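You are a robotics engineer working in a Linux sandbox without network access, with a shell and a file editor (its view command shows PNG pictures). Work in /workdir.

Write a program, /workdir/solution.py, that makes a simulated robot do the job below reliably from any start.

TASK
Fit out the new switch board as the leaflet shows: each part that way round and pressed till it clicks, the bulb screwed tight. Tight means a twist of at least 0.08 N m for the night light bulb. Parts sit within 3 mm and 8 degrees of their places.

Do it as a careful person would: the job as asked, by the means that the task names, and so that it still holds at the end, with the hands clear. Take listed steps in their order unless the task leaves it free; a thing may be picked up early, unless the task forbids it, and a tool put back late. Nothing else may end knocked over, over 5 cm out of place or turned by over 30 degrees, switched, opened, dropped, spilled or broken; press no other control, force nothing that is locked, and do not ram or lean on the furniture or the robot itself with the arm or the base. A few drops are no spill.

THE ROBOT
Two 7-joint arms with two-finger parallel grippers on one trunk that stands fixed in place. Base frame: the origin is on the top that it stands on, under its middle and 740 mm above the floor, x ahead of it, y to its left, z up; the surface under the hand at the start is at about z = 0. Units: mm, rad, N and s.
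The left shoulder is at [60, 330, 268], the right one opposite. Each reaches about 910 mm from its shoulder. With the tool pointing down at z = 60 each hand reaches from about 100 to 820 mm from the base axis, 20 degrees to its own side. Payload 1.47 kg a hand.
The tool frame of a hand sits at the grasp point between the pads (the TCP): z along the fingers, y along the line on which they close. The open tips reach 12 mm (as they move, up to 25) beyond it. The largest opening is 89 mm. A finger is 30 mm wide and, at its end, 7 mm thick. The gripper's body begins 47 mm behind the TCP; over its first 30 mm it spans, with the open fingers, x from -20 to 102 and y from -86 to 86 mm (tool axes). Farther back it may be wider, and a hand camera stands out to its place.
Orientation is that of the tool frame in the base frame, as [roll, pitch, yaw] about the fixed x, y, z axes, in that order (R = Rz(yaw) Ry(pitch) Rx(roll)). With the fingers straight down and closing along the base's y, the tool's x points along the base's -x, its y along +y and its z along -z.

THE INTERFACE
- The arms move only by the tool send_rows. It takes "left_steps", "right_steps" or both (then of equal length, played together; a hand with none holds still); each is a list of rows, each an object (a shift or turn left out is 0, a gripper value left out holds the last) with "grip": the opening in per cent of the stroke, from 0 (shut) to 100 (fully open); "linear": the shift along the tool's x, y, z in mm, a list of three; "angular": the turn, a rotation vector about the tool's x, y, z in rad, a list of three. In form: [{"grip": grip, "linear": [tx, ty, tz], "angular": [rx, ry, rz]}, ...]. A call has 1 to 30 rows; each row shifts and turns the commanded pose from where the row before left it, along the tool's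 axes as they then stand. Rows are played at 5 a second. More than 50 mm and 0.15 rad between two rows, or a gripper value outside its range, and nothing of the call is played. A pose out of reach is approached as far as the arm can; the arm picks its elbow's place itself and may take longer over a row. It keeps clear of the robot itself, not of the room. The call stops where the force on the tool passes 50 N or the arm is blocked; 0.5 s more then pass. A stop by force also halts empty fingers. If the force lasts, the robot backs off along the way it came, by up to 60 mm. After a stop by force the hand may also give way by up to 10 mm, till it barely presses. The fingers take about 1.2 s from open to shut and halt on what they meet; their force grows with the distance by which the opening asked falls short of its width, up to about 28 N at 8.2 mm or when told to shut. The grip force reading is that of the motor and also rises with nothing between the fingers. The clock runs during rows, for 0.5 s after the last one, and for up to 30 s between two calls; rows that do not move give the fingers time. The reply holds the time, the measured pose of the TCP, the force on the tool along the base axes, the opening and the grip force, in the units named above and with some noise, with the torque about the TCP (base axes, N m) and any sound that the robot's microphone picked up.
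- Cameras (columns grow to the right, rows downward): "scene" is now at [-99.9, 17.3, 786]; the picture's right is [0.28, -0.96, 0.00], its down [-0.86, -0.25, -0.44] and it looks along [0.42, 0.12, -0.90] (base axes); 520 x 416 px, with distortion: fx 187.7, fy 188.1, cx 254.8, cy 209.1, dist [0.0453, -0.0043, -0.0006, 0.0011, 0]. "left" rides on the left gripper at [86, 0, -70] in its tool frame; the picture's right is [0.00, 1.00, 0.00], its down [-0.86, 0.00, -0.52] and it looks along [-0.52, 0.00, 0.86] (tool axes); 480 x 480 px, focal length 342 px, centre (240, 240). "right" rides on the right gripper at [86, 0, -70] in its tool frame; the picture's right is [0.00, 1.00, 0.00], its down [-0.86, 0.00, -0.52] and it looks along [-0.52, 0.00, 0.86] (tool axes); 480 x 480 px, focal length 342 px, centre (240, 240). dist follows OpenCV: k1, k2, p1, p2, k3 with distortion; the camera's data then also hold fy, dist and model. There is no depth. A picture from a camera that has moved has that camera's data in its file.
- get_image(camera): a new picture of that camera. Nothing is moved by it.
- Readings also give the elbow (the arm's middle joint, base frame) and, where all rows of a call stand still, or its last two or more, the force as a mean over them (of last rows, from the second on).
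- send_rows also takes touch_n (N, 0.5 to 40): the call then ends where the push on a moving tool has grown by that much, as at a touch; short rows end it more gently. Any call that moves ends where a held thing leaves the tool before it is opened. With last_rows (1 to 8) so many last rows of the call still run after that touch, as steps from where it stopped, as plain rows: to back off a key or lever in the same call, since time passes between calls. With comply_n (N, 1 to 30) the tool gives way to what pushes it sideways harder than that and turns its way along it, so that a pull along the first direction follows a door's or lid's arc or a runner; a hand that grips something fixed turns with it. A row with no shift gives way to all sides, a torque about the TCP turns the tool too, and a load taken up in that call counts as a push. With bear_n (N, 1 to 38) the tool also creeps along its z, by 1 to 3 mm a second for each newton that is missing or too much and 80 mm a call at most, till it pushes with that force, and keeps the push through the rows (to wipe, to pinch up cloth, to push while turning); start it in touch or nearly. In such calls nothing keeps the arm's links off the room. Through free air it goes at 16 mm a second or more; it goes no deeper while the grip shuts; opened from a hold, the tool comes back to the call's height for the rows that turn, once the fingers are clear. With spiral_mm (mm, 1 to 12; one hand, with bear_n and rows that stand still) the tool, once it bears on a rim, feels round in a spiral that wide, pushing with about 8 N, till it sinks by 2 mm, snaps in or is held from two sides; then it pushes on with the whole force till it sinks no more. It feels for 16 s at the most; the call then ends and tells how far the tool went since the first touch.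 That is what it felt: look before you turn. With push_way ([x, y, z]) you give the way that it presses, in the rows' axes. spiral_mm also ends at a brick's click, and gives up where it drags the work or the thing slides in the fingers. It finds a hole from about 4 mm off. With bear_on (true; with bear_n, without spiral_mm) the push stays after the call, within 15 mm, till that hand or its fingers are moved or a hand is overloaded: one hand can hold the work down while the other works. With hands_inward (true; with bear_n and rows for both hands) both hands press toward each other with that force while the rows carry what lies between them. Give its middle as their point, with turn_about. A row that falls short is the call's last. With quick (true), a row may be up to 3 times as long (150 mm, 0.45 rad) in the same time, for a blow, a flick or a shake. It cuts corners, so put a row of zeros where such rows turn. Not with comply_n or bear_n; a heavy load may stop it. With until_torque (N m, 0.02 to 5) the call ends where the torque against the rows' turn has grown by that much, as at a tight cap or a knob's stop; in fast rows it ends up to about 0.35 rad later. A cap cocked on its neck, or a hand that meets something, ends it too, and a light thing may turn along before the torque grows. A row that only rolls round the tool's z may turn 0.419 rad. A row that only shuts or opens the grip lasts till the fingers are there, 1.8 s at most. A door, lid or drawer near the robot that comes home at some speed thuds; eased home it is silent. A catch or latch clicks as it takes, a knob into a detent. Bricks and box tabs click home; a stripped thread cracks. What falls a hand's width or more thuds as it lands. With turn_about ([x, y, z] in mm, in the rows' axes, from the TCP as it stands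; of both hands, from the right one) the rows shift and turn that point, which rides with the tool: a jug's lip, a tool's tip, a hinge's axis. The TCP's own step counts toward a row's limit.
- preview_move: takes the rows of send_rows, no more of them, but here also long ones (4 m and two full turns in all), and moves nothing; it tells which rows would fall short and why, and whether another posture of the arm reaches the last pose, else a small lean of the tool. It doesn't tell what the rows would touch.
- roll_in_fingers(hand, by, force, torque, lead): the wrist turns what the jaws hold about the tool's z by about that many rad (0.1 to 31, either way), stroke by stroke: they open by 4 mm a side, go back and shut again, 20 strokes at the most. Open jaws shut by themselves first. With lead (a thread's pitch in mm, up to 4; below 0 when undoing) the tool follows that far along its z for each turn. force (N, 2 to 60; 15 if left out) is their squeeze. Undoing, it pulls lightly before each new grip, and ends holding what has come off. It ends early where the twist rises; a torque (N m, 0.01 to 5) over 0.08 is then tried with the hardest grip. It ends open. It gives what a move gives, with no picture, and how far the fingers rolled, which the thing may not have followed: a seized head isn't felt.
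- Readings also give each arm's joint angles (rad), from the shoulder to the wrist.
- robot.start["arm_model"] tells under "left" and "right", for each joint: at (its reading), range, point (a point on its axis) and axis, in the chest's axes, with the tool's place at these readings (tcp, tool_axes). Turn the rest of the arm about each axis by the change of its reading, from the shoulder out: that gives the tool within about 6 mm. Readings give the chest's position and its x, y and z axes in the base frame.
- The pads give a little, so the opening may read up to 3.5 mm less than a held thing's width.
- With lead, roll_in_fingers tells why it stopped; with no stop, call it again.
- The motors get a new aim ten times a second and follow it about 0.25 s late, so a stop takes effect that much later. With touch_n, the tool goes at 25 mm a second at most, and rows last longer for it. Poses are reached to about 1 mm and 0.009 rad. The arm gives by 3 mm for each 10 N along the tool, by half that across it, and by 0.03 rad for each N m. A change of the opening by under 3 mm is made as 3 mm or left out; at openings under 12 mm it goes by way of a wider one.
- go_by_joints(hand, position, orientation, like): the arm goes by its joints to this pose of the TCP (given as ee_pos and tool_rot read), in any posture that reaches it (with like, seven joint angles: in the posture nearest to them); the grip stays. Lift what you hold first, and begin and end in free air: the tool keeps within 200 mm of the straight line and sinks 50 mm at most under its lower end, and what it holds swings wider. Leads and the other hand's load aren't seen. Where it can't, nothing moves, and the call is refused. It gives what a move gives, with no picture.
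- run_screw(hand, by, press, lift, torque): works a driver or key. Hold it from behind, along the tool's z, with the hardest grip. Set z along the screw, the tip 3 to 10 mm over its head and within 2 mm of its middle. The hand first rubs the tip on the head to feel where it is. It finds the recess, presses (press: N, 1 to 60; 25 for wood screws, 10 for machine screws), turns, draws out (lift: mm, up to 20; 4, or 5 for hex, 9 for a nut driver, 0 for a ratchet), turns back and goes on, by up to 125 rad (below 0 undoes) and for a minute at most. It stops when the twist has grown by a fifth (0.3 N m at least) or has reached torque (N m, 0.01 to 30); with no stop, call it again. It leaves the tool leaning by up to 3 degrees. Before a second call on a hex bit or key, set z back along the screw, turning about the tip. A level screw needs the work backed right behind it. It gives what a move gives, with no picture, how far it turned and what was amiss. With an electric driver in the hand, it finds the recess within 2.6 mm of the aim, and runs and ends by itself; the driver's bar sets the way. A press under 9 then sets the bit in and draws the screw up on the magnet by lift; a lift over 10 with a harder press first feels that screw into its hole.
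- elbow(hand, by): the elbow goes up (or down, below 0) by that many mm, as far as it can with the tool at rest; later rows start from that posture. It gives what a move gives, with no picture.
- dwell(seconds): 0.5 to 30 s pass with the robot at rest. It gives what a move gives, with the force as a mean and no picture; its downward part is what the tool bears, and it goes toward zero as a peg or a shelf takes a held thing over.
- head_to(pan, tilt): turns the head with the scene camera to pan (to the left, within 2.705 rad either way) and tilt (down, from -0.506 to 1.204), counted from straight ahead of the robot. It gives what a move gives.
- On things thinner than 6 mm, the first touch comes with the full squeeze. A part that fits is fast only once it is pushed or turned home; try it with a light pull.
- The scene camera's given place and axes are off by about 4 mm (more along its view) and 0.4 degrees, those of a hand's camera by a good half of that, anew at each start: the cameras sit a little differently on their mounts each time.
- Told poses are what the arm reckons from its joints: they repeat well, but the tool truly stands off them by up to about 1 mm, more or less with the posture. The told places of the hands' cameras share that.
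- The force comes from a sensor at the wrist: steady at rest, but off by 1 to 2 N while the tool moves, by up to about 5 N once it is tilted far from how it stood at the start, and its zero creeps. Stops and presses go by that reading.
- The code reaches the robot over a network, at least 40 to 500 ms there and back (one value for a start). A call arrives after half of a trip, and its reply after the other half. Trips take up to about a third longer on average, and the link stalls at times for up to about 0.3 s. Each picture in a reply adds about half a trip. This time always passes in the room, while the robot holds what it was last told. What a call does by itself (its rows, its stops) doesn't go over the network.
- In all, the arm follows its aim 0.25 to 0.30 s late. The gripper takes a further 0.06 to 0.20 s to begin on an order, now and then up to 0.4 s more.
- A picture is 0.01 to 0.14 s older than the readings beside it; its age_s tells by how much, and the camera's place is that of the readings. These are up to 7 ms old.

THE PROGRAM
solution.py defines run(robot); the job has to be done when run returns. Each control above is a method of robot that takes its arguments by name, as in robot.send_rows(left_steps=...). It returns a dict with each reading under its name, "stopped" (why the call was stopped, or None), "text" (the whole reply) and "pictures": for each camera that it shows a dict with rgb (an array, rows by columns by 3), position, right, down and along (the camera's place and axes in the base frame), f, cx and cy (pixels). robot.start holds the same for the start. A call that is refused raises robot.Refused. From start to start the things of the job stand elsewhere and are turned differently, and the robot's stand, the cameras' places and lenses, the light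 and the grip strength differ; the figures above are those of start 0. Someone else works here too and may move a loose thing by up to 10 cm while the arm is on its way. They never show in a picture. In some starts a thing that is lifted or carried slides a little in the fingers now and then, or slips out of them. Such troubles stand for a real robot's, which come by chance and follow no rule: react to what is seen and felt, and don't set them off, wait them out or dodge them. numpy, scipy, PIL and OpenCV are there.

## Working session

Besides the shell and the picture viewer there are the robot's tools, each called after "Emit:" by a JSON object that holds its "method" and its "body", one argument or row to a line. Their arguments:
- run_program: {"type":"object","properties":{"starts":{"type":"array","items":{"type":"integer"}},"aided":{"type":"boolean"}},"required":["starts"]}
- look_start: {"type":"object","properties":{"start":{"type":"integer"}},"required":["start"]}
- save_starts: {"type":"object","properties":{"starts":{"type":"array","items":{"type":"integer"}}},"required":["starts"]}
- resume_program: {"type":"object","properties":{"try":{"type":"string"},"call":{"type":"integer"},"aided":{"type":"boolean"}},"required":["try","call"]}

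Start 0 reads:
time_s: 0.0
left_ee_pos: [334.5, 509.9, 359.7]
left_tool_rot: [-3.141, 0.0, 3.142]
left_force: [0.0, 0.0, 0.0]
left_wrist_torque: [0.0, 0.0, 0.0]
left_width: 88.7
left_grasp_force: 0.0
left_joint angles: [-0.956, -0.525, 0.272, 2.129, 0.134, 1.522, 2.416]
left_elbow: [11.9, 237.9, 546.9]
right_ee_pos: [389.2, 43.6, 285.2]
right_tool_rot: [-3.141, 0.0, -3.142]
right_force: [0.0, 0.0, 0.0]
right_wrist_torque: [0.0, 0.0, 0.0]
right_width: 88.7
right_grasp_force: 0.0
right_joint angles: [0.744, 0.065, 0.108, 1.799, -0.007, 1.278, -2.288]
right_elbow: [108.9, -278.1, 556.7]
chest position: [0.1, 0.1, 268.0]
chest axes: [[1.0, 0.0, 0.0], [0.0, 1.0, 0.0], [0.0, 0.0, 1.0]]
head pan, tilt: [0.279, 1.117]
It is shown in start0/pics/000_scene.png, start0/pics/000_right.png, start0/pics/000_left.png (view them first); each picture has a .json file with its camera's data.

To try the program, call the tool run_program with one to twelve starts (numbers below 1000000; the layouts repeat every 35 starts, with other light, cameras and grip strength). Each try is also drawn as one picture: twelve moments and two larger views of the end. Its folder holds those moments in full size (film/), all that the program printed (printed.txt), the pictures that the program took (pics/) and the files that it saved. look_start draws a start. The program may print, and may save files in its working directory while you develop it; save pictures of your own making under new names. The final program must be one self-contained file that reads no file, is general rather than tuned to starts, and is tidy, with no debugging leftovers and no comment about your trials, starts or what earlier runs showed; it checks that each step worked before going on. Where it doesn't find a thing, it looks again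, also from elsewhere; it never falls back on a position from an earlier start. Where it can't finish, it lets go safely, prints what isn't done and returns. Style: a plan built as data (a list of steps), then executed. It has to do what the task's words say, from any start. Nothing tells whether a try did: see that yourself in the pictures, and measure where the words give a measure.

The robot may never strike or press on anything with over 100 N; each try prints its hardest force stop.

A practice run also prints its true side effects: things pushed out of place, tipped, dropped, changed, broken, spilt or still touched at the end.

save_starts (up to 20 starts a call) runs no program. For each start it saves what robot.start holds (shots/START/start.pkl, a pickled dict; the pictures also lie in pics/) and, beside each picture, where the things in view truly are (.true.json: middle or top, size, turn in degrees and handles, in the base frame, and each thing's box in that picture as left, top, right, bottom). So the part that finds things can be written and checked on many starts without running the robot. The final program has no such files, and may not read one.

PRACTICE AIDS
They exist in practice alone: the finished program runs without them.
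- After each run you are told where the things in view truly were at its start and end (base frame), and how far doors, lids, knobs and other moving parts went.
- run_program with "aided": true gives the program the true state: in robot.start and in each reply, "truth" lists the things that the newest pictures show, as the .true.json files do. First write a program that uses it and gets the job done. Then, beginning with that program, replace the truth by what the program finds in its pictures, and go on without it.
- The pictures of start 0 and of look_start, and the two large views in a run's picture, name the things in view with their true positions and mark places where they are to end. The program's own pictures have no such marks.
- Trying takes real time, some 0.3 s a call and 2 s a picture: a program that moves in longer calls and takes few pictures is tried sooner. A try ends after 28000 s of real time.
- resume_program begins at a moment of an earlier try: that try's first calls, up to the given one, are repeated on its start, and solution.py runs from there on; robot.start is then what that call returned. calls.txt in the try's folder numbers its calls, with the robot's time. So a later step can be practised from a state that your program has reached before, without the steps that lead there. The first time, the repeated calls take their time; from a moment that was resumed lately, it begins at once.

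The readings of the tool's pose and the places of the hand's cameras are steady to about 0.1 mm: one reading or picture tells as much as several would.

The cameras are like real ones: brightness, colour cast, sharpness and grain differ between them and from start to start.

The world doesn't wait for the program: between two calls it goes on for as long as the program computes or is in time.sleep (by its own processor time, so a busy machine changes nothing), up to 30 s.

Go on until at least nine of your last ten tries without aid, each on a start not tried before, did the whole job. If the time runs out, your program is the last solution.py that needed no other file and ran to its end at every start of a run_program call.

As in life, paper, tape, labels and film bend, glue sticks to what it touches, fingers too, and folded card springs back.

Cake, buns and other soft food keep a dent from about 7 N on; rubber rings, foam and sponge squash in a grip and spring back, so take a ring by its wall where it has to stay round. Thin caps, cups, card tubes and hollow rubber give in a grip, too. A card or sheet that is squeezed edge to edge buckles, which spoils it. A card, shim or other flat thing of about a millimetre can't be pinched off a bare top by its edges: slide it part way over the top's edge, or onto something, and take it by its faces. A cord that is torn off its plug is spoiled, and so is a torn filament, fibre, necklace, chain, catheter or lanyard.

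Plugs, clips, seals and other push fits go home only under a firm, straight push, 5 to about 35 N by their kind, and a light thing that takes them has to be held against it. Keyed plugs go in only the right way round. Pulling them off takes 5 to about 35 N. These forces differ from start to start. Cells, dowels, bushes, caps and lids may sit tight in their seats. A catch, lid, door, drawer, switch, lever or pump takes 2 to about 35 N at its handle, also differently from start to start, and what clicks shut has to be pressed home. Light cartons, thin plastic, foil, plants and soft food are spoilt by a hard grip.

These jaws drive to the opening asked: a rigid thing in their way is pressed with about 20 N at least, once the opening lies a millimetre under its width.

```bash
cd /workdir; ls -laR . | head -60; cat start0/pics/*.json; nproc; python3 -c "import cv2, numpy, scipy; print(cv2.__version__, numpy.__version__, scipy.__version__)"
```

```text
.:
total 16
drwxr-xr-x  4 agent agent 4096 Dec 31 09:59 .
drwxr-xr-x 22 root  root  4096 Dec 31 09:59 ..
drwxr-xr-x  2 agent agent 4096 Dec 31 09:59 pics
drwxr-xr-x  3 agent agent 4096 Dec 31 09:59 start0

./pics:
total 8
drwxr-xr-x 2 agent agent 4096 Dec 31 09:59 .
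drwxr-xr-x 4 agent agent 4096 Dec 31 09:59 ..

./start0:
total 12
drwxr-xr-x 3 agent agent 4096 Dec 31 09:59 .
drwxr-xr-x 4 agent agent 4096 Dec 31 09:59 ..
drwxr-xr-x 2 agent agent 4096 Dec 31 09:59 pics

./start0/pics:
total 908
drwxr-xr-x 2 agent agent   4096 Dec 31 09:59 .
drwxr-xr-x 3 agent agent   4096 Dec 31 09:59 ..
-rw-r--r-- 1 agent agent    191 Jan  1  1970 000_left.json
-rw-r--r-- 1 agent agent 267977 Jan  1  1970 000_left.png
-rw-r--r-- 1 agent agent    190 Jan  1  1970 000_right.json
-rw-r--r-- 1 agent agent 358465 Jan  1  1970 000_right.png
-rw-r--r-- 1 agent agent    272 Jan  1  1970 000_scene.json
-rw-r--r-- 1 agent agent 276214 Jan  1  1970 000_scene.png
{"position": [248.1, 510.2, 429.0], "right": [-0.0015, 1.0, 0.001], "down": [0.8567, 0.0008, 0.5159], "along": [0.5159, 0.0016, -0.8567], "f": 341.8, "cx": 240.0, "cy": 240.0, "age_s": 0.029}{"position": [303.3, 43.8, 355.5], "right": [-0.0012, 1.0, 0.0014], "down": [0.8562, 0.0003, 0.5167], "along": [0.5167, 0.0018, -0.8562], "f": 341.8, "cx": 240.0, "cy": 240.0, "age_s": 0.04}{"position": [-99.9, 17.3, 786.0], "right": [0.2764, -0.961, 0.0], "down": [-0.8637, -0.2484, -0.4386], "along": [0.4215, 0.1212, -0.8987], "f": 187.7, "cx": 254.8, "cy": 209.1, "fy": 188.1, "dist": [0.0453, -0.0043, -0.0006, 0.0011, 0], "model": "radial", "age_s": 0.037}2
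4.12.0 2.3.5 1.16.1
```

View /workdir/start0/pics/000_scene.png

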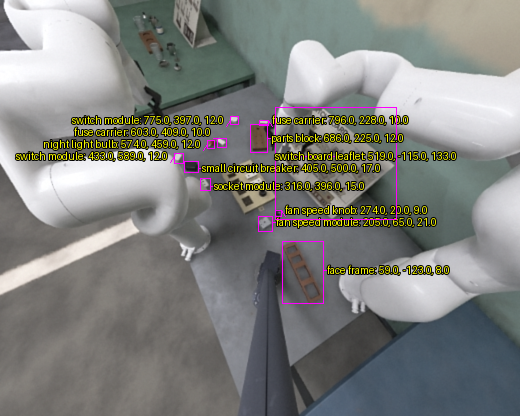

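View /workdir/start0/pics/000_right.png

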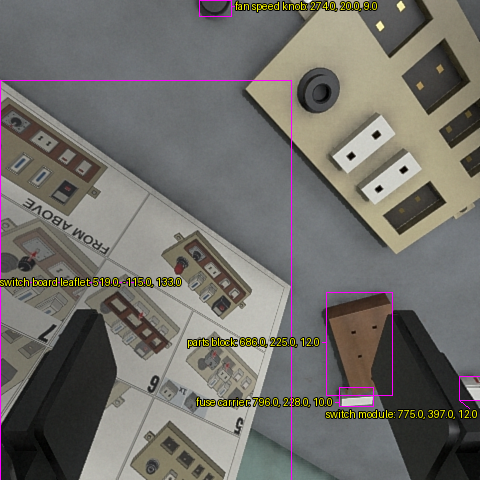

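View /workdir/start0/pics/000_left.png

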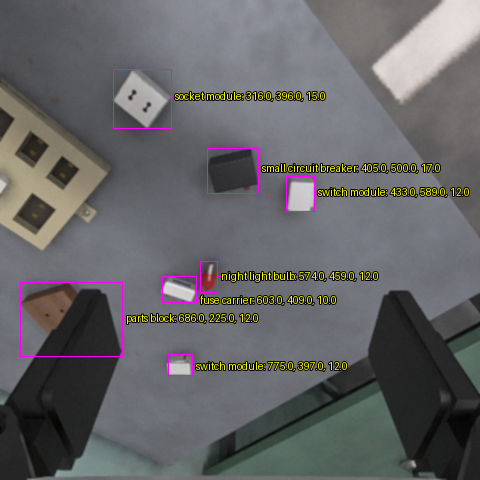

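Emit:
{"method": "save_starts", "body": {
  "starts": [0,1,2,3,4,5,6,7,8,9,10,11,12,13,14,15,16,17,18,19]
}}

```text
shots/0: start.pkl, pics/000_scene.true.json, pics/000_right.true.json, pics/000_left.true.json
shots/1: start.pkl, pics/000_scene.true.json, pics/000_right.true.json, pics/000_left.true.json
shots/2: start.pkl, pics/000_scene.true.json, pics/000_right.true.json, pics/000_left.true.json
shots/3: start.pkl, pics/000_scene.true.json, pics/000_right.true.json, pics/000_left.true.json
shots/4: start.pkl, pics/000_scene.true.json, pics/000_right.true.json, pics/000_left.true.json
shots/5: start.pkl, pics/000_scene.true.json, pics/000_right.true.json, pics/000_left.true.json
shots/6: start.pkl, pics/000_scene.true.json, pics/000_right.true.json, pics/000_left.true.json
shots/7: start.pkl, pics/000_scene.true.json, pics/000_right.true.json, pics/000_left.true.json
shots/8: start.pkl, pics/000_scene.true.json, pics/000_right.true.json, pics/000_left.true.json
shots/9: start.pkl, pics/000_scene.true.json, pics/000_right.true.json, pics/000_left.true.json
shots/10: start.pkl, pics/000_scene.true.json, pics/000_right.true.json, pics/000_left.true.json
shots/11: start.pkl, pics/000_scene.true.json, pics/000_right.true.json, pics/000_left.true.json
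shots/12: start.pkl, pics/000_scene.true.json, pics/000_right.true.json, pics/000_left.true.json
shots/13: start.pkl, pics/000_scene.true.json, pics/000_right.true.json, pics/000_left.true.json
shots/14: start.pkl, pics/000_scene.true.json, pics/000_right.true.json, pics/000_left.true.json
shots/15: start.pkl, pics/000_scene.true.json, pics/000_right.true.json, pics/000_left.true.json
shots/16: start.pkl, pics/000_scene.true.json, pics/000_right.true.json, pics/000_left.true.json
shots/17: start.pkl, pics/000_scene.true.json, pics/000_right.true.json, pics/000_left.true.json
shots/18: start.pkl, pics/000_scene.true.json, pics/000_right.true.json, pics/000_left.true.json
shots/19: start.pkl, pics/000_scene.true.json, pics/000_right.true.json, pics/000_left.true.json
```

Emit:
{"method": "look_start", "body": {
  "start": 1
}}

```text
time_s: 0.0
left_ee_pos: [386.7, 520.4, 331.9]
left_tool_rot: [-3.141, 0.0, 3.142]
left_force: [0.0, 0.0, 0.0]
left_wrist_torque: [0.0, 0.0, 0.0]
left_width: 88.9
left_grasp_force: 0.2
left_joint angles: [-0.97, -0.37, 0.363, 2.084, 0.131, 1.407, 2.491]
left_elbow: [41.0, 270.1, 559.0]
right_ee_pos: [463.0, 5.3, 340.4]
right_tool_rot: [-3.141, 0.0, -3.142]
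right_force: [0.0, 0.0, 0.0]
right_wrist_torque: [0.0, 0.0, 0.0]
right_width: 88.9
right_grasp_force: 0.0
right_joint angles: [0.517, 0.164, 0.199, 1.522, -0.033, 1.459, -2.424]
right_elbow: [140.9, -271.9, 549.1]
chest position: [-0.2, -0.1, 267.9]
chest axes: [[1.0, 0.0, 0.0], [0.0, 1.0, 0.0], [0.0, 0.0, 1.0]]
head pan, tilt: [0.124, 1.028]
pictures: runs/002_start1/pics/000_scene.png, runs/002_start1/pics/000_right.png, runs/002_start1/pics/000_left.png
```

Emit:
{"method": "save_starts", "body": {
  "starts": [20,21,22,23,24,25,26,27,28,29,30,31,32,33,34]
}}

```text
shots/20: start.pkl, pics/000_scene.true.json, pics/000_right.true.json, pics/000_left.true.json
shots/21: start.pkl, pics/000_scene.true.json, pics/000_right.true.json, pics/000_left.true.json
shots/22: start.pkl, pics/000_scene.true.json, pics/000_right.true.json, pics/000_left.true.json
start 23: the simulator could not run this start; take another
shots/24: start.pkl, pics/000_scene.true.json, pics/000_right.true.json, pics/000_left.true.json
shots/25: start.pkl, pics/000_scene.true.json, pics/000_right.true.json, pics/000_left.true.json
shots/26: start.pkl, pics/000_scene.true.json, pics/000_right.true.json, pics/000_left.true.json
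shots/27: start.pkl, pics/000_scene.true.json, pics/000_right.true.json, pics/000_left.true.json
shots/28: start.pkl, pics/000_scene.true.json, pics/000_right.true.json, pics/000_left.true.json
shots/29: start.pkl, pics/000_scene.true.json, pics/000_right.true.json, pics/000_left.true.json
shots/30: start.pkl, pics/000_scene.true.json, pics/000_right.true.json, pics/000_left.true.json
shots/31: start.pkl, pics/000_scene.true.json, pics/000_right.true.json, pics/000_left.true.json
shots/32: start.pkl, pics/000_scene.true.json, pics/000_right.true.json, pics/000_left.true.json
shots/33: start.pkl, pics/000_scene.true.json, pics/000_right.true.json, pics/000_left.true.json
shots/34: start.pkl, pics/000_scene.true.json, pics/000_right.true.json, pics/000_left.true.json
```

```bash
cd /workdir; ls shots/0 shots/0/pics; cat shots/0/pics/000_scene.true.json; echo; cat shots/0/pics/000_right.true.json; echo; python3 -c "
import pickle
d=pickle.load(open('shots/0/start.pkl','rb'))
for k,v in d.items():
    if k=='pictures':
        for c,p in v.items(): print(c,{a:(b.shape if hasattr(b,'shape') else b) for a,b in p.items()})
    else: print(k,repr(v))
"
```

```text
shots/0:
pics
start.pkl

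shots/0/pics:
000_left.json
000_left.png
000_left.true.json
000_right.json
000_right.png
000_right.true.json
000_scene.json
000_scene.png
000_scene.true.json
{"time_s": 0.0, "things": [{"name": "small circuit breaker", "centre": [405.0, 500.0, 17.0], "size": [34.0, 56.0, 47.0], "yaw": 24.0, "tilt": 90, "foot_top_z": [0.0, 34.0], "box": [184, 161, 198, 172]}, {"name": "fuse carrier", "centre": [796.0, 228.0, 10.0], "size": [20.0, 48.0, 34.0], "yaw": 7.0, "tilt": 90, "foot_top_z": [0.0, 20.0], "box": [259, 120, 268, 125]}, {"name": "fuse carrier", "centre": [603.0, 409.0, 10.0], "size": [20.0, 48.0, 34.0], "yaw": 157.0, "tilt": 90, "foot_top_z": [0.0, 20.0], "box": [217, 138, 226, 147]}, {"name": "switch module", "centre": [433.0, 589.0, 12.0], "size": [24.0, 40.0, 34.0], "yaw": 84.0, "tilt": 90, "foot_top_z": [0.0, 24.0], "box": [174, 153, 183, 163]}, {"name": "switch module", "centre": [775.0, 397.0, 12.0], "size": [24.0, 40.0, 34.0], "yaw": 176.0, "tilt": 90, "foot_top_z": [0.0, 24.0], "box": [230, 116, 238, 124]}, {"name": "socket module", "centre": [316.0, 396.0, 15.0], "size": [46.0, 40.0, 30.0], "yaw": 49.0, "tilt": 0, "foot_top_z": [0.0, 30.0], "box": [200, 178, 210, 190]}, {"name": "fan speed module", "centre": [205.0, 65.0, 21.0], "size": [46.0, 40.0, 41.0], "yaw": -40.0, "tilt": 0, "foot_top_z": [0.0, 41.0], "box": [258, 216, 272, 231]}, {"name": "face frame", "centre": [59.0, -123.0, 8.0], "size": [226.0, 56.0, 15.0], "yaw": -142.0, "tilt": 0, "foot_top_z": [0.0, 15.0], "box": [282, 241, 323, 303]}, {"name": "fan speed knob", "centre": [274.0, 20.0, 9.0], "size": [26.0, 26.0, 17.0], "yaw": 156.0, "tilt": 0, "foot_top_z": [0.0, 17.0], "box": [275, 210, 281, 216]}, {"name": "night light bulb", "centre": [574.0, 459.0, 12.0], "size": [24.0, 24.0, 56.0], "yaw": 66.0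, "tilt": 92, "foot_top_z": [-3.0, 27.0], "box": [207, 140, 214, 148]}, {"name": "switch board leaflet", "centre": [519.0, -115.0, 133.0], "size": [420.0, 193.0, 265.0], "yaw": -130.0, "tilt": 0, "foot_top_z": [0.0, 265.0], "box": [275, 107, 396, 219]}, {"name": "parts block", "centre": [686.0, 225.0, 12.0], "size": [170.0, 80.0, 24.0], "yaw": -160.0, "tilt": 0, "foot_top_z": [0.0, 24.0], "box": [250, 124, 267, 152]}]}
{"time_s": 0.0, "things": [{"name": "small circuit breaker", "centre": [405.0, 500.0, 17.0], "size": [34.0, 56.0, 47.0], "yaw": 24.0, "tilt": 90, "foot_top_z": [0.0, 34.0]}, {"name": "fuse carrier", "centre": [796.0, 228.0, 10.0], "size": [20.0, 48.0, 34.0], "yaw": 7.0, "tilt": 90, "foot_top_z": [0.0, 20.0], "box": [339, 387, 373, 406]}, {"name": "fuse carrier", "centre": [603.0, 409.0, 10.0], "size": [20.0, 48.0, 34.0], "yaw": 157.0, "tilt": 90, "foot_top_z": [0.0, 20.0]}, {"name": "switch module", "centre": [433.0, 589.0, 12.0], "size": [24.0, 40.0, 34.0], "yaw": 84.0, "tilt": 90, "foot_top_z": [0.0, 24.0]}, {"name": "switch module", "centre": [775.0, 397.0, 12.0], "size": [24.0, 40.0, 34.0], "yaw": 176.0, "tilt": 90, "foot_top_z": [0.0, 24.0], "box": [459, 376, 480, 400]}, {"name": "socket module", "centre": [316.0, 396.0, 15.0], "size": [46.0, 40.0, 30.0], "yaw": 49.0, "tilt": 0, "foot_top_z": [0.0, 30.0]}, {"name": "fan speed module", "centre": [205.0, 65.0, 21.0], "size": [46.0, 40.0, 41.0], "yaw": -40.0, "tilt": 0, "foot_top_z": [0.0, 41.0]}, {"name": "face frame", "centre": [59.0, -123.0, 8.0], "size": [226.0, 56.0, 15.0], "yaw": -142.0, "tilt": 0, "foot_top_z": [0.0, 15.0]}, {"name": "fan speed knob", "centre": [274.0, 20.0, 9.0], "size": [26.0, 26.0, 17.0], "yaw": 156.0, "tilt": 0, "foot_top_z": [0.0, 17.0], "box": [199, 0, 231, 16]}, {"name": "night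 light bulb", "centre": [574.0, 459.0, 12.0], "size": [24.0, 24.0, 56.0], "yaw": 66.0, "tilt": 92, "foot_top_z": [-3.0, 27.0]}, {"name": "switch board leaflet", "centre": [519.0, -115.0, 133.0], "size": [420.0, 193.0, 265.0], "yaw": -130.0, "tilt": 0, "foot_top_z": [0.0, 265.0], "box": [0, 80, 291, 480]}, {"name": "parts block", "centre": [686.0, 225.0, 12.0], "size": [170.0, 80.0, 24.0], "yaw": -160.0, "tilt": 0, "foot_top_z": [0.0, 24.0], "box": [326, 292, 392, 395]}]}
stopped None
text 'time_s: 0.0\nleft_ee_pos: [334.5, 509.9, 359.7]\nleft_tool_rot: [-3.141, 0.0, 3.142]\nleft_force: [0.0, 0.0, 0.0]\nleft_wrist_torque: [0.0, 0.0, 0.0]\nleft_width: 88.7\nleft_grasp_force: 0.0\nleft_joint angles: [-0.956, -0.525, 0.272, 2.129, 0.134, 1.522, 2.416]\nleft_elbow: [11.9, 237.9, 546.9]\nright_ee_pos: [389.2, 43.6, 285.2]\nright_tool_rot: [-3.141, 0.0, -3.142]\nright_force: [0.0, 0.0, 0.0]\nright_wrist_torque: [0.0, 0.0, 0.0]\nright_width: 88.7\nright_grasp_force: 0.0\nright_joint angles: [0.744, 0.065, 0.108, 1.799, -0.007, 1.278, -2.288]\nright_elbow: [108.9, -278.1, 556.7]\nchest position: [0.1, 0.1, 268.0]\nchest axes: [[1.0, 0.0, 0.0], [0.0, 1.0, 0.0], [0.0, 0.0, 1.0]]\nhead pan, tilt: [0.279, 1.117]'
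time_s 0.0
left_ee_pos [334.5, 509.9, 359.7]
left_tool_rot [-3.141, 0.0, 3.142]
left_force [0.0, 0.0, 0.0]
left_wrist_torque [0.0, 0.0, 0.0]
left_width 88.7
left_grasp_force 0.0
left_joint angles [-0.956, -0.525, 0.272, 2.129, 0.134, 1.522, 2.416]
left_elbow [11.9, 237.9, 546.9]
right_ee_pos [389.2, 43.6, 285.2]
right_tool_rot [-3.141, 0.0, -3.142]
right_force [0.0, 0.0, 0.0]
right_wrist_torque [0.0, 0.0, 0.0]
right_width 88.7
right_grasp_force 0.0
right_joint angles [0.744, 0.065, 0.108, 1.799, -0.007, 1.278, -2.288]
right_elbow [108.9, -278.1, 556.7]
chest position [0.1, 0.1, 268.0]
chest axes [[1.0, 0.0, 0.0], [0.0, 1.0, 0.0], [0.0, 0.0, 1.0]]
head pan, tilt [0.279, 1.117]
scene {'position': (3,), 'right': (3,), 'down': (3,), 'along': (3,), 'f': 187.7, 'cx': 254.8, 'cy': 209.1, 'fy': 188.1, 'dist': (5,), 'model': 'radial', 'age_s': 0.037, 'rgb': (416, 520, 3)}
right {'position': (3,), 'right': (3,), 'down': (3,), 'along': (3,), 'f': 341.8, 'cx': 240.0, 'cy': 240.0, 'age_s': 0.04, 'rgb': (480, 480, 3)}
left {'position': (3,), 'right': (3,), 'down': (3,), 'along': (3,), 'f': 341.8, 'cx': 240.0, 'cy': 240.0, 'age_s': 0.029, 'rgb': (480, 480, 3)}
arm_model {'left': {'at': [-0.95574, -0.525, 0.2721, 2.12983, 0.13474, 1.52175, 2.41623], 'range': [[-3.05433, 3.05433], [-2.02458, 2.05949], [-3.05433, 3.05433], [-0.05236, 3.15905], [-3.05433, 3.05433], [-1.65806, 3.10669], [-3.05433, 3.05433]], 'point': [[60.0, 330.0, 0.0], [60.0, 330.0, 0.0], [-24.7, 210.1, 253.6], [12.0, 237.7, 278.9], [277.7, 459.4, 338.6], [277.7, 459.4, 338.6], [334.5, 509.8, 241.6]], 'axis': [[0.0, 0.0, -1.0], [-0.8168, 0.5769, 0.0], [0.2892, 0.4094, -0.8653], [-0.6525, 0.7457, 0.1347], [-0.7472, -0.6628, 0.0496], [-0.6636, 0.7481, 0.0005], [0.0008, 0.0, 1.0]], 'slides': [False, False, False, False, False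, False, False], 'tcp': [334.4, 509.8, 91.8], 'tool_axes': [[-1.0, -0.0003, 0.0008], [-0.0003, 1.0, 0.0], [-0.0008, 0.0, -1.0]]}, 'right': {'at': [0.74351, 0.06528, 0.10838, 1.79961, -0.00733, 1.27688, -2.28778], 'range': [[-3.05433, 3.05433], [-2.02458, 2.05949], [-3.05433, 3.05433], [-0.05236, 3.15905], [-3.05433, 3.05433], [-1.65806, 3.10669], [-3.05433, 3.05433]], 'point': [[60.0, -330.0, 0.0], [60.0, -330.0, 0.0], [74.1, -317.1, 292.4], [108.6, -277.6, 289.0], [339.2, -14.0, 264.0], [339.2, -14.0, 264.0], [389.1, 43.3, 167.0]], 'axis': [[0.0, 0.0, 1.0], [-0.6768, 0.7361, 0.0], [0.048, 0.0442, 0.9979], [-0.7523, 0.6588, 0.0071], [0.629, 0.7215, -0.2895], [-0.7537, 0.6572, 0.0001], [0.0001, 0.0003, -1.0]], 'slides': [False, False, False, False, False, False, False], 'tcp': [389.1, 43.4, 17.2], 'tool_axes': [[-1.0, 0.0001, -0.0001], [0.0001, 1.0, 0.0003], [0.0001, 0.0003, -1.0]]}}
```

```bash
cd /workdir; python3 -c "
import json,os,pickle
for s in range(35):
    f=f'shots/{s}/pics/000_scene.true.json'
    if not os.path.exists(f): continue
    d=pickle.load(open(f'shots/{s}/start.pkl','rb'))
    print('==',s,d['left_ee_pos'],d['right_ee_pos'],d['head pan, tilt'],d['chest position'])
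    for t in json.load(open(f))['things']:
        print('  ',t['name'][:22].ljust(22),[int(x) for x in t['centre']],[int(x) for x in t['size']],int(t['yaw']),t['tilt'], {k:v for k,v in t.items() if k not in ('name','centre','size','yaw','tilt','box','foot_top_z')} or '')
" > truth.txt; head -150 truth.txt
```

```text
== 0 [334.5, 509.9, 359.7] [389.2, 43.6, 285.2] [0.279, 1.117] [0.1, 0.1, 268.0]
   small circuit breaker  [405, 500, 17] [34, 56, 47] 24 90 
   fuse carrier           [796, 228, 10] [20, 48, 34] 7 90 
   fuse carrier           [603, 409, 10] [20, 48, 34] 157 90 
   switch module          [433, 589, 12] [24, 40, 34] 84 90 
   switch module          [775, 397, 12] [24, 40, 34] 176 90 
   socket module          [316, 396, 15] [46, 40, 30] 49 0 
   fan speed module       [205, 65, 21] [46, 40, 41] -40 0 
   face frame             [59, -123, 8] [226, 56, 15] -142 0 
   fan speed knob         [274, 20, 9] [26, 26, 17] 156 0 
   night light bulb       [574, 459, 12] [24, 24, 56] 66 92 
   switch board leaflet   [519, -115, 133] [420, 193, 265] -130 0 
   parts block            [686, 225, 12] [170, 80, 24] -160 0 
== 1 [386.7, 520.4, 331.9] [463.0, 5.3, 340.4] [0.124, 1.028] [-0.2, -0.1, 267.9]
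   small circuit breaker  [712, 334, 17] [34, 56, 47] -154 90 
   fuse carrier           [493, 363, 10] [20, 48, 34] -162 90 
   fuse carrier           [608, 348, 10] [20, 48, 34] -41 90 
   switch module          [416, 466, 12] [24, 40, 34] -155 90 
   switch module          [363, 385, 12] [24, 40, 34] 120 90 
   socket module          [400, 18, 15] [46, 40, 30] -176 0 
   fan speed module       [176, 204, 21] [46, 40, 41] -85 0 
   face frame             [246, -147, 8] [226, 56, 15] 165 0 
   fan speed knob         [134, 113, 9] [26, 26, 17] -105 0 
   night light bulb       [556, 316, 12] [24, 24, 56] -124 92 
   switch board leaflet   [638, 1, 133] [420, 193, 265] -143 0 
   parts block            [592, 418, 12] [170, 80, 24] -134 0 
== 2 [413.7, 462.2, 284.2] [491.5, 27.0, 290.2] [0.15, 1.087] [-0.0, -0.0, 268.0]
   small circuit breaker  [518, 144, 17] [34, 56, 47] -107 90 
   fuse carrier           [479, 470, 10] [20, 48, 34] -61 90 
   fuse carrier           [654, 261, 10] [20, 48, 34] 58 90 
   switch module          [585, 183, 12] [24, 40, 34] 34 90 
   switch module          [506, 369, 12] [24, 40, 34] 65 90 
   socket module          [76, -162, 15] [46, 40, 30] -92 0 
   fan speed module       [162, 17, 21] [46, 40, 41] 8 0 
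   face frame             [268, -36, 8] [226, 56, 15] -154 0 
   fan speed knob         [95, 52, 9] [26, 26, 17] -141 0 
   night light bulb       [422, 400, 12] [24, 24, 56] 76 92 
   switch board leaflet   [626, -6, 133] [420, 193, 265] -128 0 
   parts block            [630, 337, 12] [170, 80, 24] -131 0 
== 3 [416.2, 487.1, 258.2] [493.1, 30.9, 275.5] [0.105, 1.049] [0.0, -0.2, 268.0]
   small circuit breaker  [453, 372, 17] [34, 56, 47] -28 90 
   fuse carrier           [683, 269, 10] [20, 48, 34] 168 90 
   fuse carrier           [553, 152, 10] [20, 48, 34] 5 90 
   switch module          [517, 426, 12] [24, 40, 34] -64 90 
   switch module          [249, 271, 12] [24, 40, 34] 94 90 
   socket module          [350, 371, 15] [46, 40, 30] -173 0 
   fan speed module       [167, 104, 21] [46, 40, 41] 138 0 
   face frame             [193, -105, 8] [226, 56, 15] 47 0 
   fan speed knob         [425, 16, 9] [26, 26, 17] -101 0 
   night light bulb       [632, 536, 12] [24, 24, 56] 7 92 
   switch board leaflet   [612, -25, 133] [420, 193, 265] -134 0 
   parts block            [622, 325, 12] [170, 80, 24] -135 0 
== 4 [402.1, 498.4, 285.4] [462.9, 13.7, 312.0] [0.216, 1.079] [-0.0, 0.0, 267.9]
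   small circuit breaker  [256, 314, 17] [34, 56, 47] -116 90 
   fuse carrier           [477, 192, 27] [20, 48, 34] 30 0 
   fuse carrier           [528, 166, 10] [20, 48, 34] -57 90 
   switch module          [543, 557, 12] [24, 40, 34] -21 90 
   switch module          [581, 496, 12] [24, 40, 34] -93 90 
   socket module          [359, -171, 15] [46, 40, 30] 50 0 
   fan speed module       [176, 156, 21] [46, 40, 41] -89 0 
   face frame             [164, -44, 8] [226, 56, 15] -105 0 
   fan speed knob         [80, 168, 9] [26, 26, 17] -14 0 
   night light bulb       [737, 305, 12] [24, 24, 56] 88 92 
   switch board leaflet   [622, -1, 133] [420, 193, 265] -148 0 
   parts block            [622, 325, 12] [170, 80, 24] -135 0 
== 5 [442.3, 484.7, 314.7] [455.6, 82.0, 273.5] [0.356, 1.079] [0.1, 0.1, 267.9]
   small circuit breaker  [533, 474, 17] [34, 56, 47] -111 90 
   fuse carrier           [238, 292, 10] [20, 48, 34] 93 90 
   fuse carrier           [571, 234, 10] [20, 48, 34] -21 90 
   switch module          [391, 342, 12] [24, 40, 34] 133 90 
   switch module          [632, 492, 12] [24, 40, 34] -174 90 
   socket module          [479, 167, 15] [46, 40, 30] 105 0 
   fan speed module       [159, 73, 21] [46, 40, 41] 77 0 
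   face frame             [157, -72, 8] [226, 56, 15] -135 0 
   fan speed knob         [230, -104, 9] [26, 26, 17] 82 0 
   night light bulb       [334, 405, 12] [24, 24, 56] 91 92 
   switch board leaflet   [508, -71, 133] [420, 193, 265] -129 0 
   parts block            [552, 325, 12] [170, 80, 24] -135 0 
== 6 [390.0, 508.5, 325.9] [383.4, 77.4, 356.0] [0.017, 1.021] [0.0, 0.1, 267.8]
   small circuit breaker  [647, 545, 17] [34, 56, 47] 163 90 
   fuse carrier           [418, 419, 10] [20, 48, 34] -163 90 
   fuse carrier           [716, 397, 10] [20, 48, 34] -105 90 
   switch module          [502, 97, 12] [24, 40, 34] -90 90 
   switch module          [571, 447, 12] [24, 40, 34] -135 90 
   socket module          [180, 125, 15] [46, 40, 30] -103 0 
   fan speed module       [214, 220, 21] [46, 40, 41] 0 0 
   face frame             [243, -202, 8] [226, 56, 15] 118 0 
   fan speed knob         [453, 29, 9] [26, 26, 17] -143 0 
   night light bulb       [516, 177, 12] [24, 24, 56] 23 92 
   switch board leaflet   [590, -45, 133] [420, 193, 265] -139 0 
   parts block            [622, 325, 12] [170, 80, 24] -135 0 
== 7 [384.7, 461.2, 331.8] [462.3, -22.3, 323.6] [-0.066, 1.201] [0.2, 0.0, 267.9]
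   small circuit breaker  [175, 322, 17] [34, 56, 47] -5 90 
   fuse carrier           [595, 285, 10] [20, 48, 34] -151 90 
   fuse carrier           [386, 127, 10] [20, 48, 34] 122 90 
   switch module          [251, -54, 12] [24, 40, 34] -94 90 
   switch module          [479, 382, 12] [24, 40, 34] 98 90 
   socket module          [-52, 225, 15] [46, 40, 30] 138 0 
   fan speed module       [338, 41, 21] [46, 40, 41] 101 0 
   face frame             [-80, -198, 8] [226, 56, 15] -12 0 
   fan speed knob         [154, -159, 9] [26, 26, 17] 156 0 
   night light bulb       [309, 264, 12] [24, 24, 56] 98 92 
   switch board leaflet   [521, -4, 133] [420, 193, 265] -130 0 
   parts block            [489, 256, 12] [170, 80, 24] -143 0 
== 8 [441.3, 301.5, 267.8] [380.9, -90.3, 311.2] [0.019, 1.21] [-0.0, -0.2, 267.7]
   small circuit breaker  [530, 491, 17] [34, 56, 47] 163 90 
   fuse carrier           [624, 352, 10] [20, 48, 34] 14 90 
   fuse carrier           [534, 119, 10] [20, 48, 34] -56 90 
   switch module          [448, 341, 12] [24, 40, 34] -32 90 
   switch module          [326, -11, 12] [24, 40, 34] -38 90 
   socket module          [143, -110, 15] [46, 40, 30] 123 0 
   fan speed module       [269, -92, 21] [46, 40, 41] 102 0 
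   face frame             [-58, -175, 8] [226, 56, 15] -91 0 
   fan speed knob         [210, -159, 9] [26, 26, 17] 12 0 
   night light bulb       [485, 439, 12] [24, 24, 56] 100 92 
   switch board leaflet   [495, -157, 133] [420, 193, 265] -133 0 
   parts block            [552, 255, 12] [170, 80, 24] -135 0 
== 9 [69.1, 730.2, 354.1] [390.6, 29.4, 327.3] [0.494, 1.077] [-0.0, 0.1, 268.0]
   small circuit breaker  [252, 617, 17] [34, 56, 47] -116 90 
   fuse carrier           [383, 322, 10] [20, 48, 34] 176 90 
   fuse carrier           [165, 610, 10] [20, 48, 34] -137 90 
   switch module          [148, 173, 12] [24, 40, 34] -15 90 
   switch module          [229, 536, 12] [24, 40, 34] 100 90 
   socket module          [149, 253, 15] [46, 40, 30] 56 0 
   fan speed module       [441, -143, 21] [46, 40, 41] 82 0 
   face frame             [311, 23, 8] [226, 56, 15] -161 0 
   fan speed knob         [319, -96, 9] [26, 26, 17] -75 0 
   night light bulb       [255, 688, 12] [24, 24, 56] 94 92 
   switch board leaflet   [556, 168, 133] [420, 193, 265] -93 0 
== 10 [460.6, -48.6, 230.4] [400.6, -500.2, 294.5] [-0.599, 1.14] [0.1, -0.1, 268.2]
   small circuit breaker  [177, -221, 17] [34, 56, 47] 2 90 
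   fuse carrier           [83, -85, 10] [20, 48, 34] 90 90 
   fuse carrier           [44, 90, 10] [20, 48, 34] -10 90 
   switch module          [144, -42, 12] [24, 40, 34] -61 90 
   switch module          [332, -372, 12] [24, 40, 34] -87 90 
   socket module          [438, -387, 15] [46, 40, 30] -179 0 
   fan speed module       [530, -339, 21] [46, 40, 41] 177 0 
   face frame             [655, -468, 8] [226, 56, 15] -30 0 
   fan speed knob         [389, -468, 9] [26, 26, 17] 32 0 
   night light bulb       [241, -126, 12] [24, 24, 56] -61 92 
   switch board leaflet   [592, -108, 133] [420, 193, 265] -47 0 
   parts block            [240, 57, 12] [170, 80, 24] -45 0 
== 11 [367.4, 507.1, 332.7] [326.4, -330.3, 215.3] [0.176, 1.082] [-0.0, 0.1, 267.8]
   small circuit breaker  [550, 194, 17] [34, 56, 47] -127 90 
   fuse carrier           [586, 507, 10] [20, 48, 34] 55 90 
   fuse carrier           [418, 419, 10] [20, 48, 34] 89 90 
   switch module          [504, 430, 12] [24, 40, 34] 61 90 
   switch module          [674, 290, 12] [24, 40, 34] -137 90 
   socket module          [109, 245, 15] [46, 40, 30] -54 0 
   fan speed module       [79, -69, 21] [46, 40, 41] -117 0 Traceback (most recent call last):
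  File "<string>", line 7, in <module>
    print('==',s,d['left_ee_pos'],d['right_ee_pos'],d['head pan, tilt'],d['chest position'])
                                                    ~^^^^^^^^^^^^^^^^^^
KeyError: 'head pan, tilt'
```

```bash
cd /workdir; mkdir -p v; python3 -c "
from PIL import Image
import os
ss=[s for s in range(35) if os.path.exists(f'shots/{s}')]
for k in range(3):
    W=Image.new('RGB',(520*4,416*3))
    for i,s in enumerate(ss[k*12:k*12+12]):
        W.paste(Image.open(f'shots/{s}/pics/000_scene.png'),(520*(i%4),416*(i//4)))
    W.save(f'v/scenes{k}.png')
"
```

```text
(no output)
```

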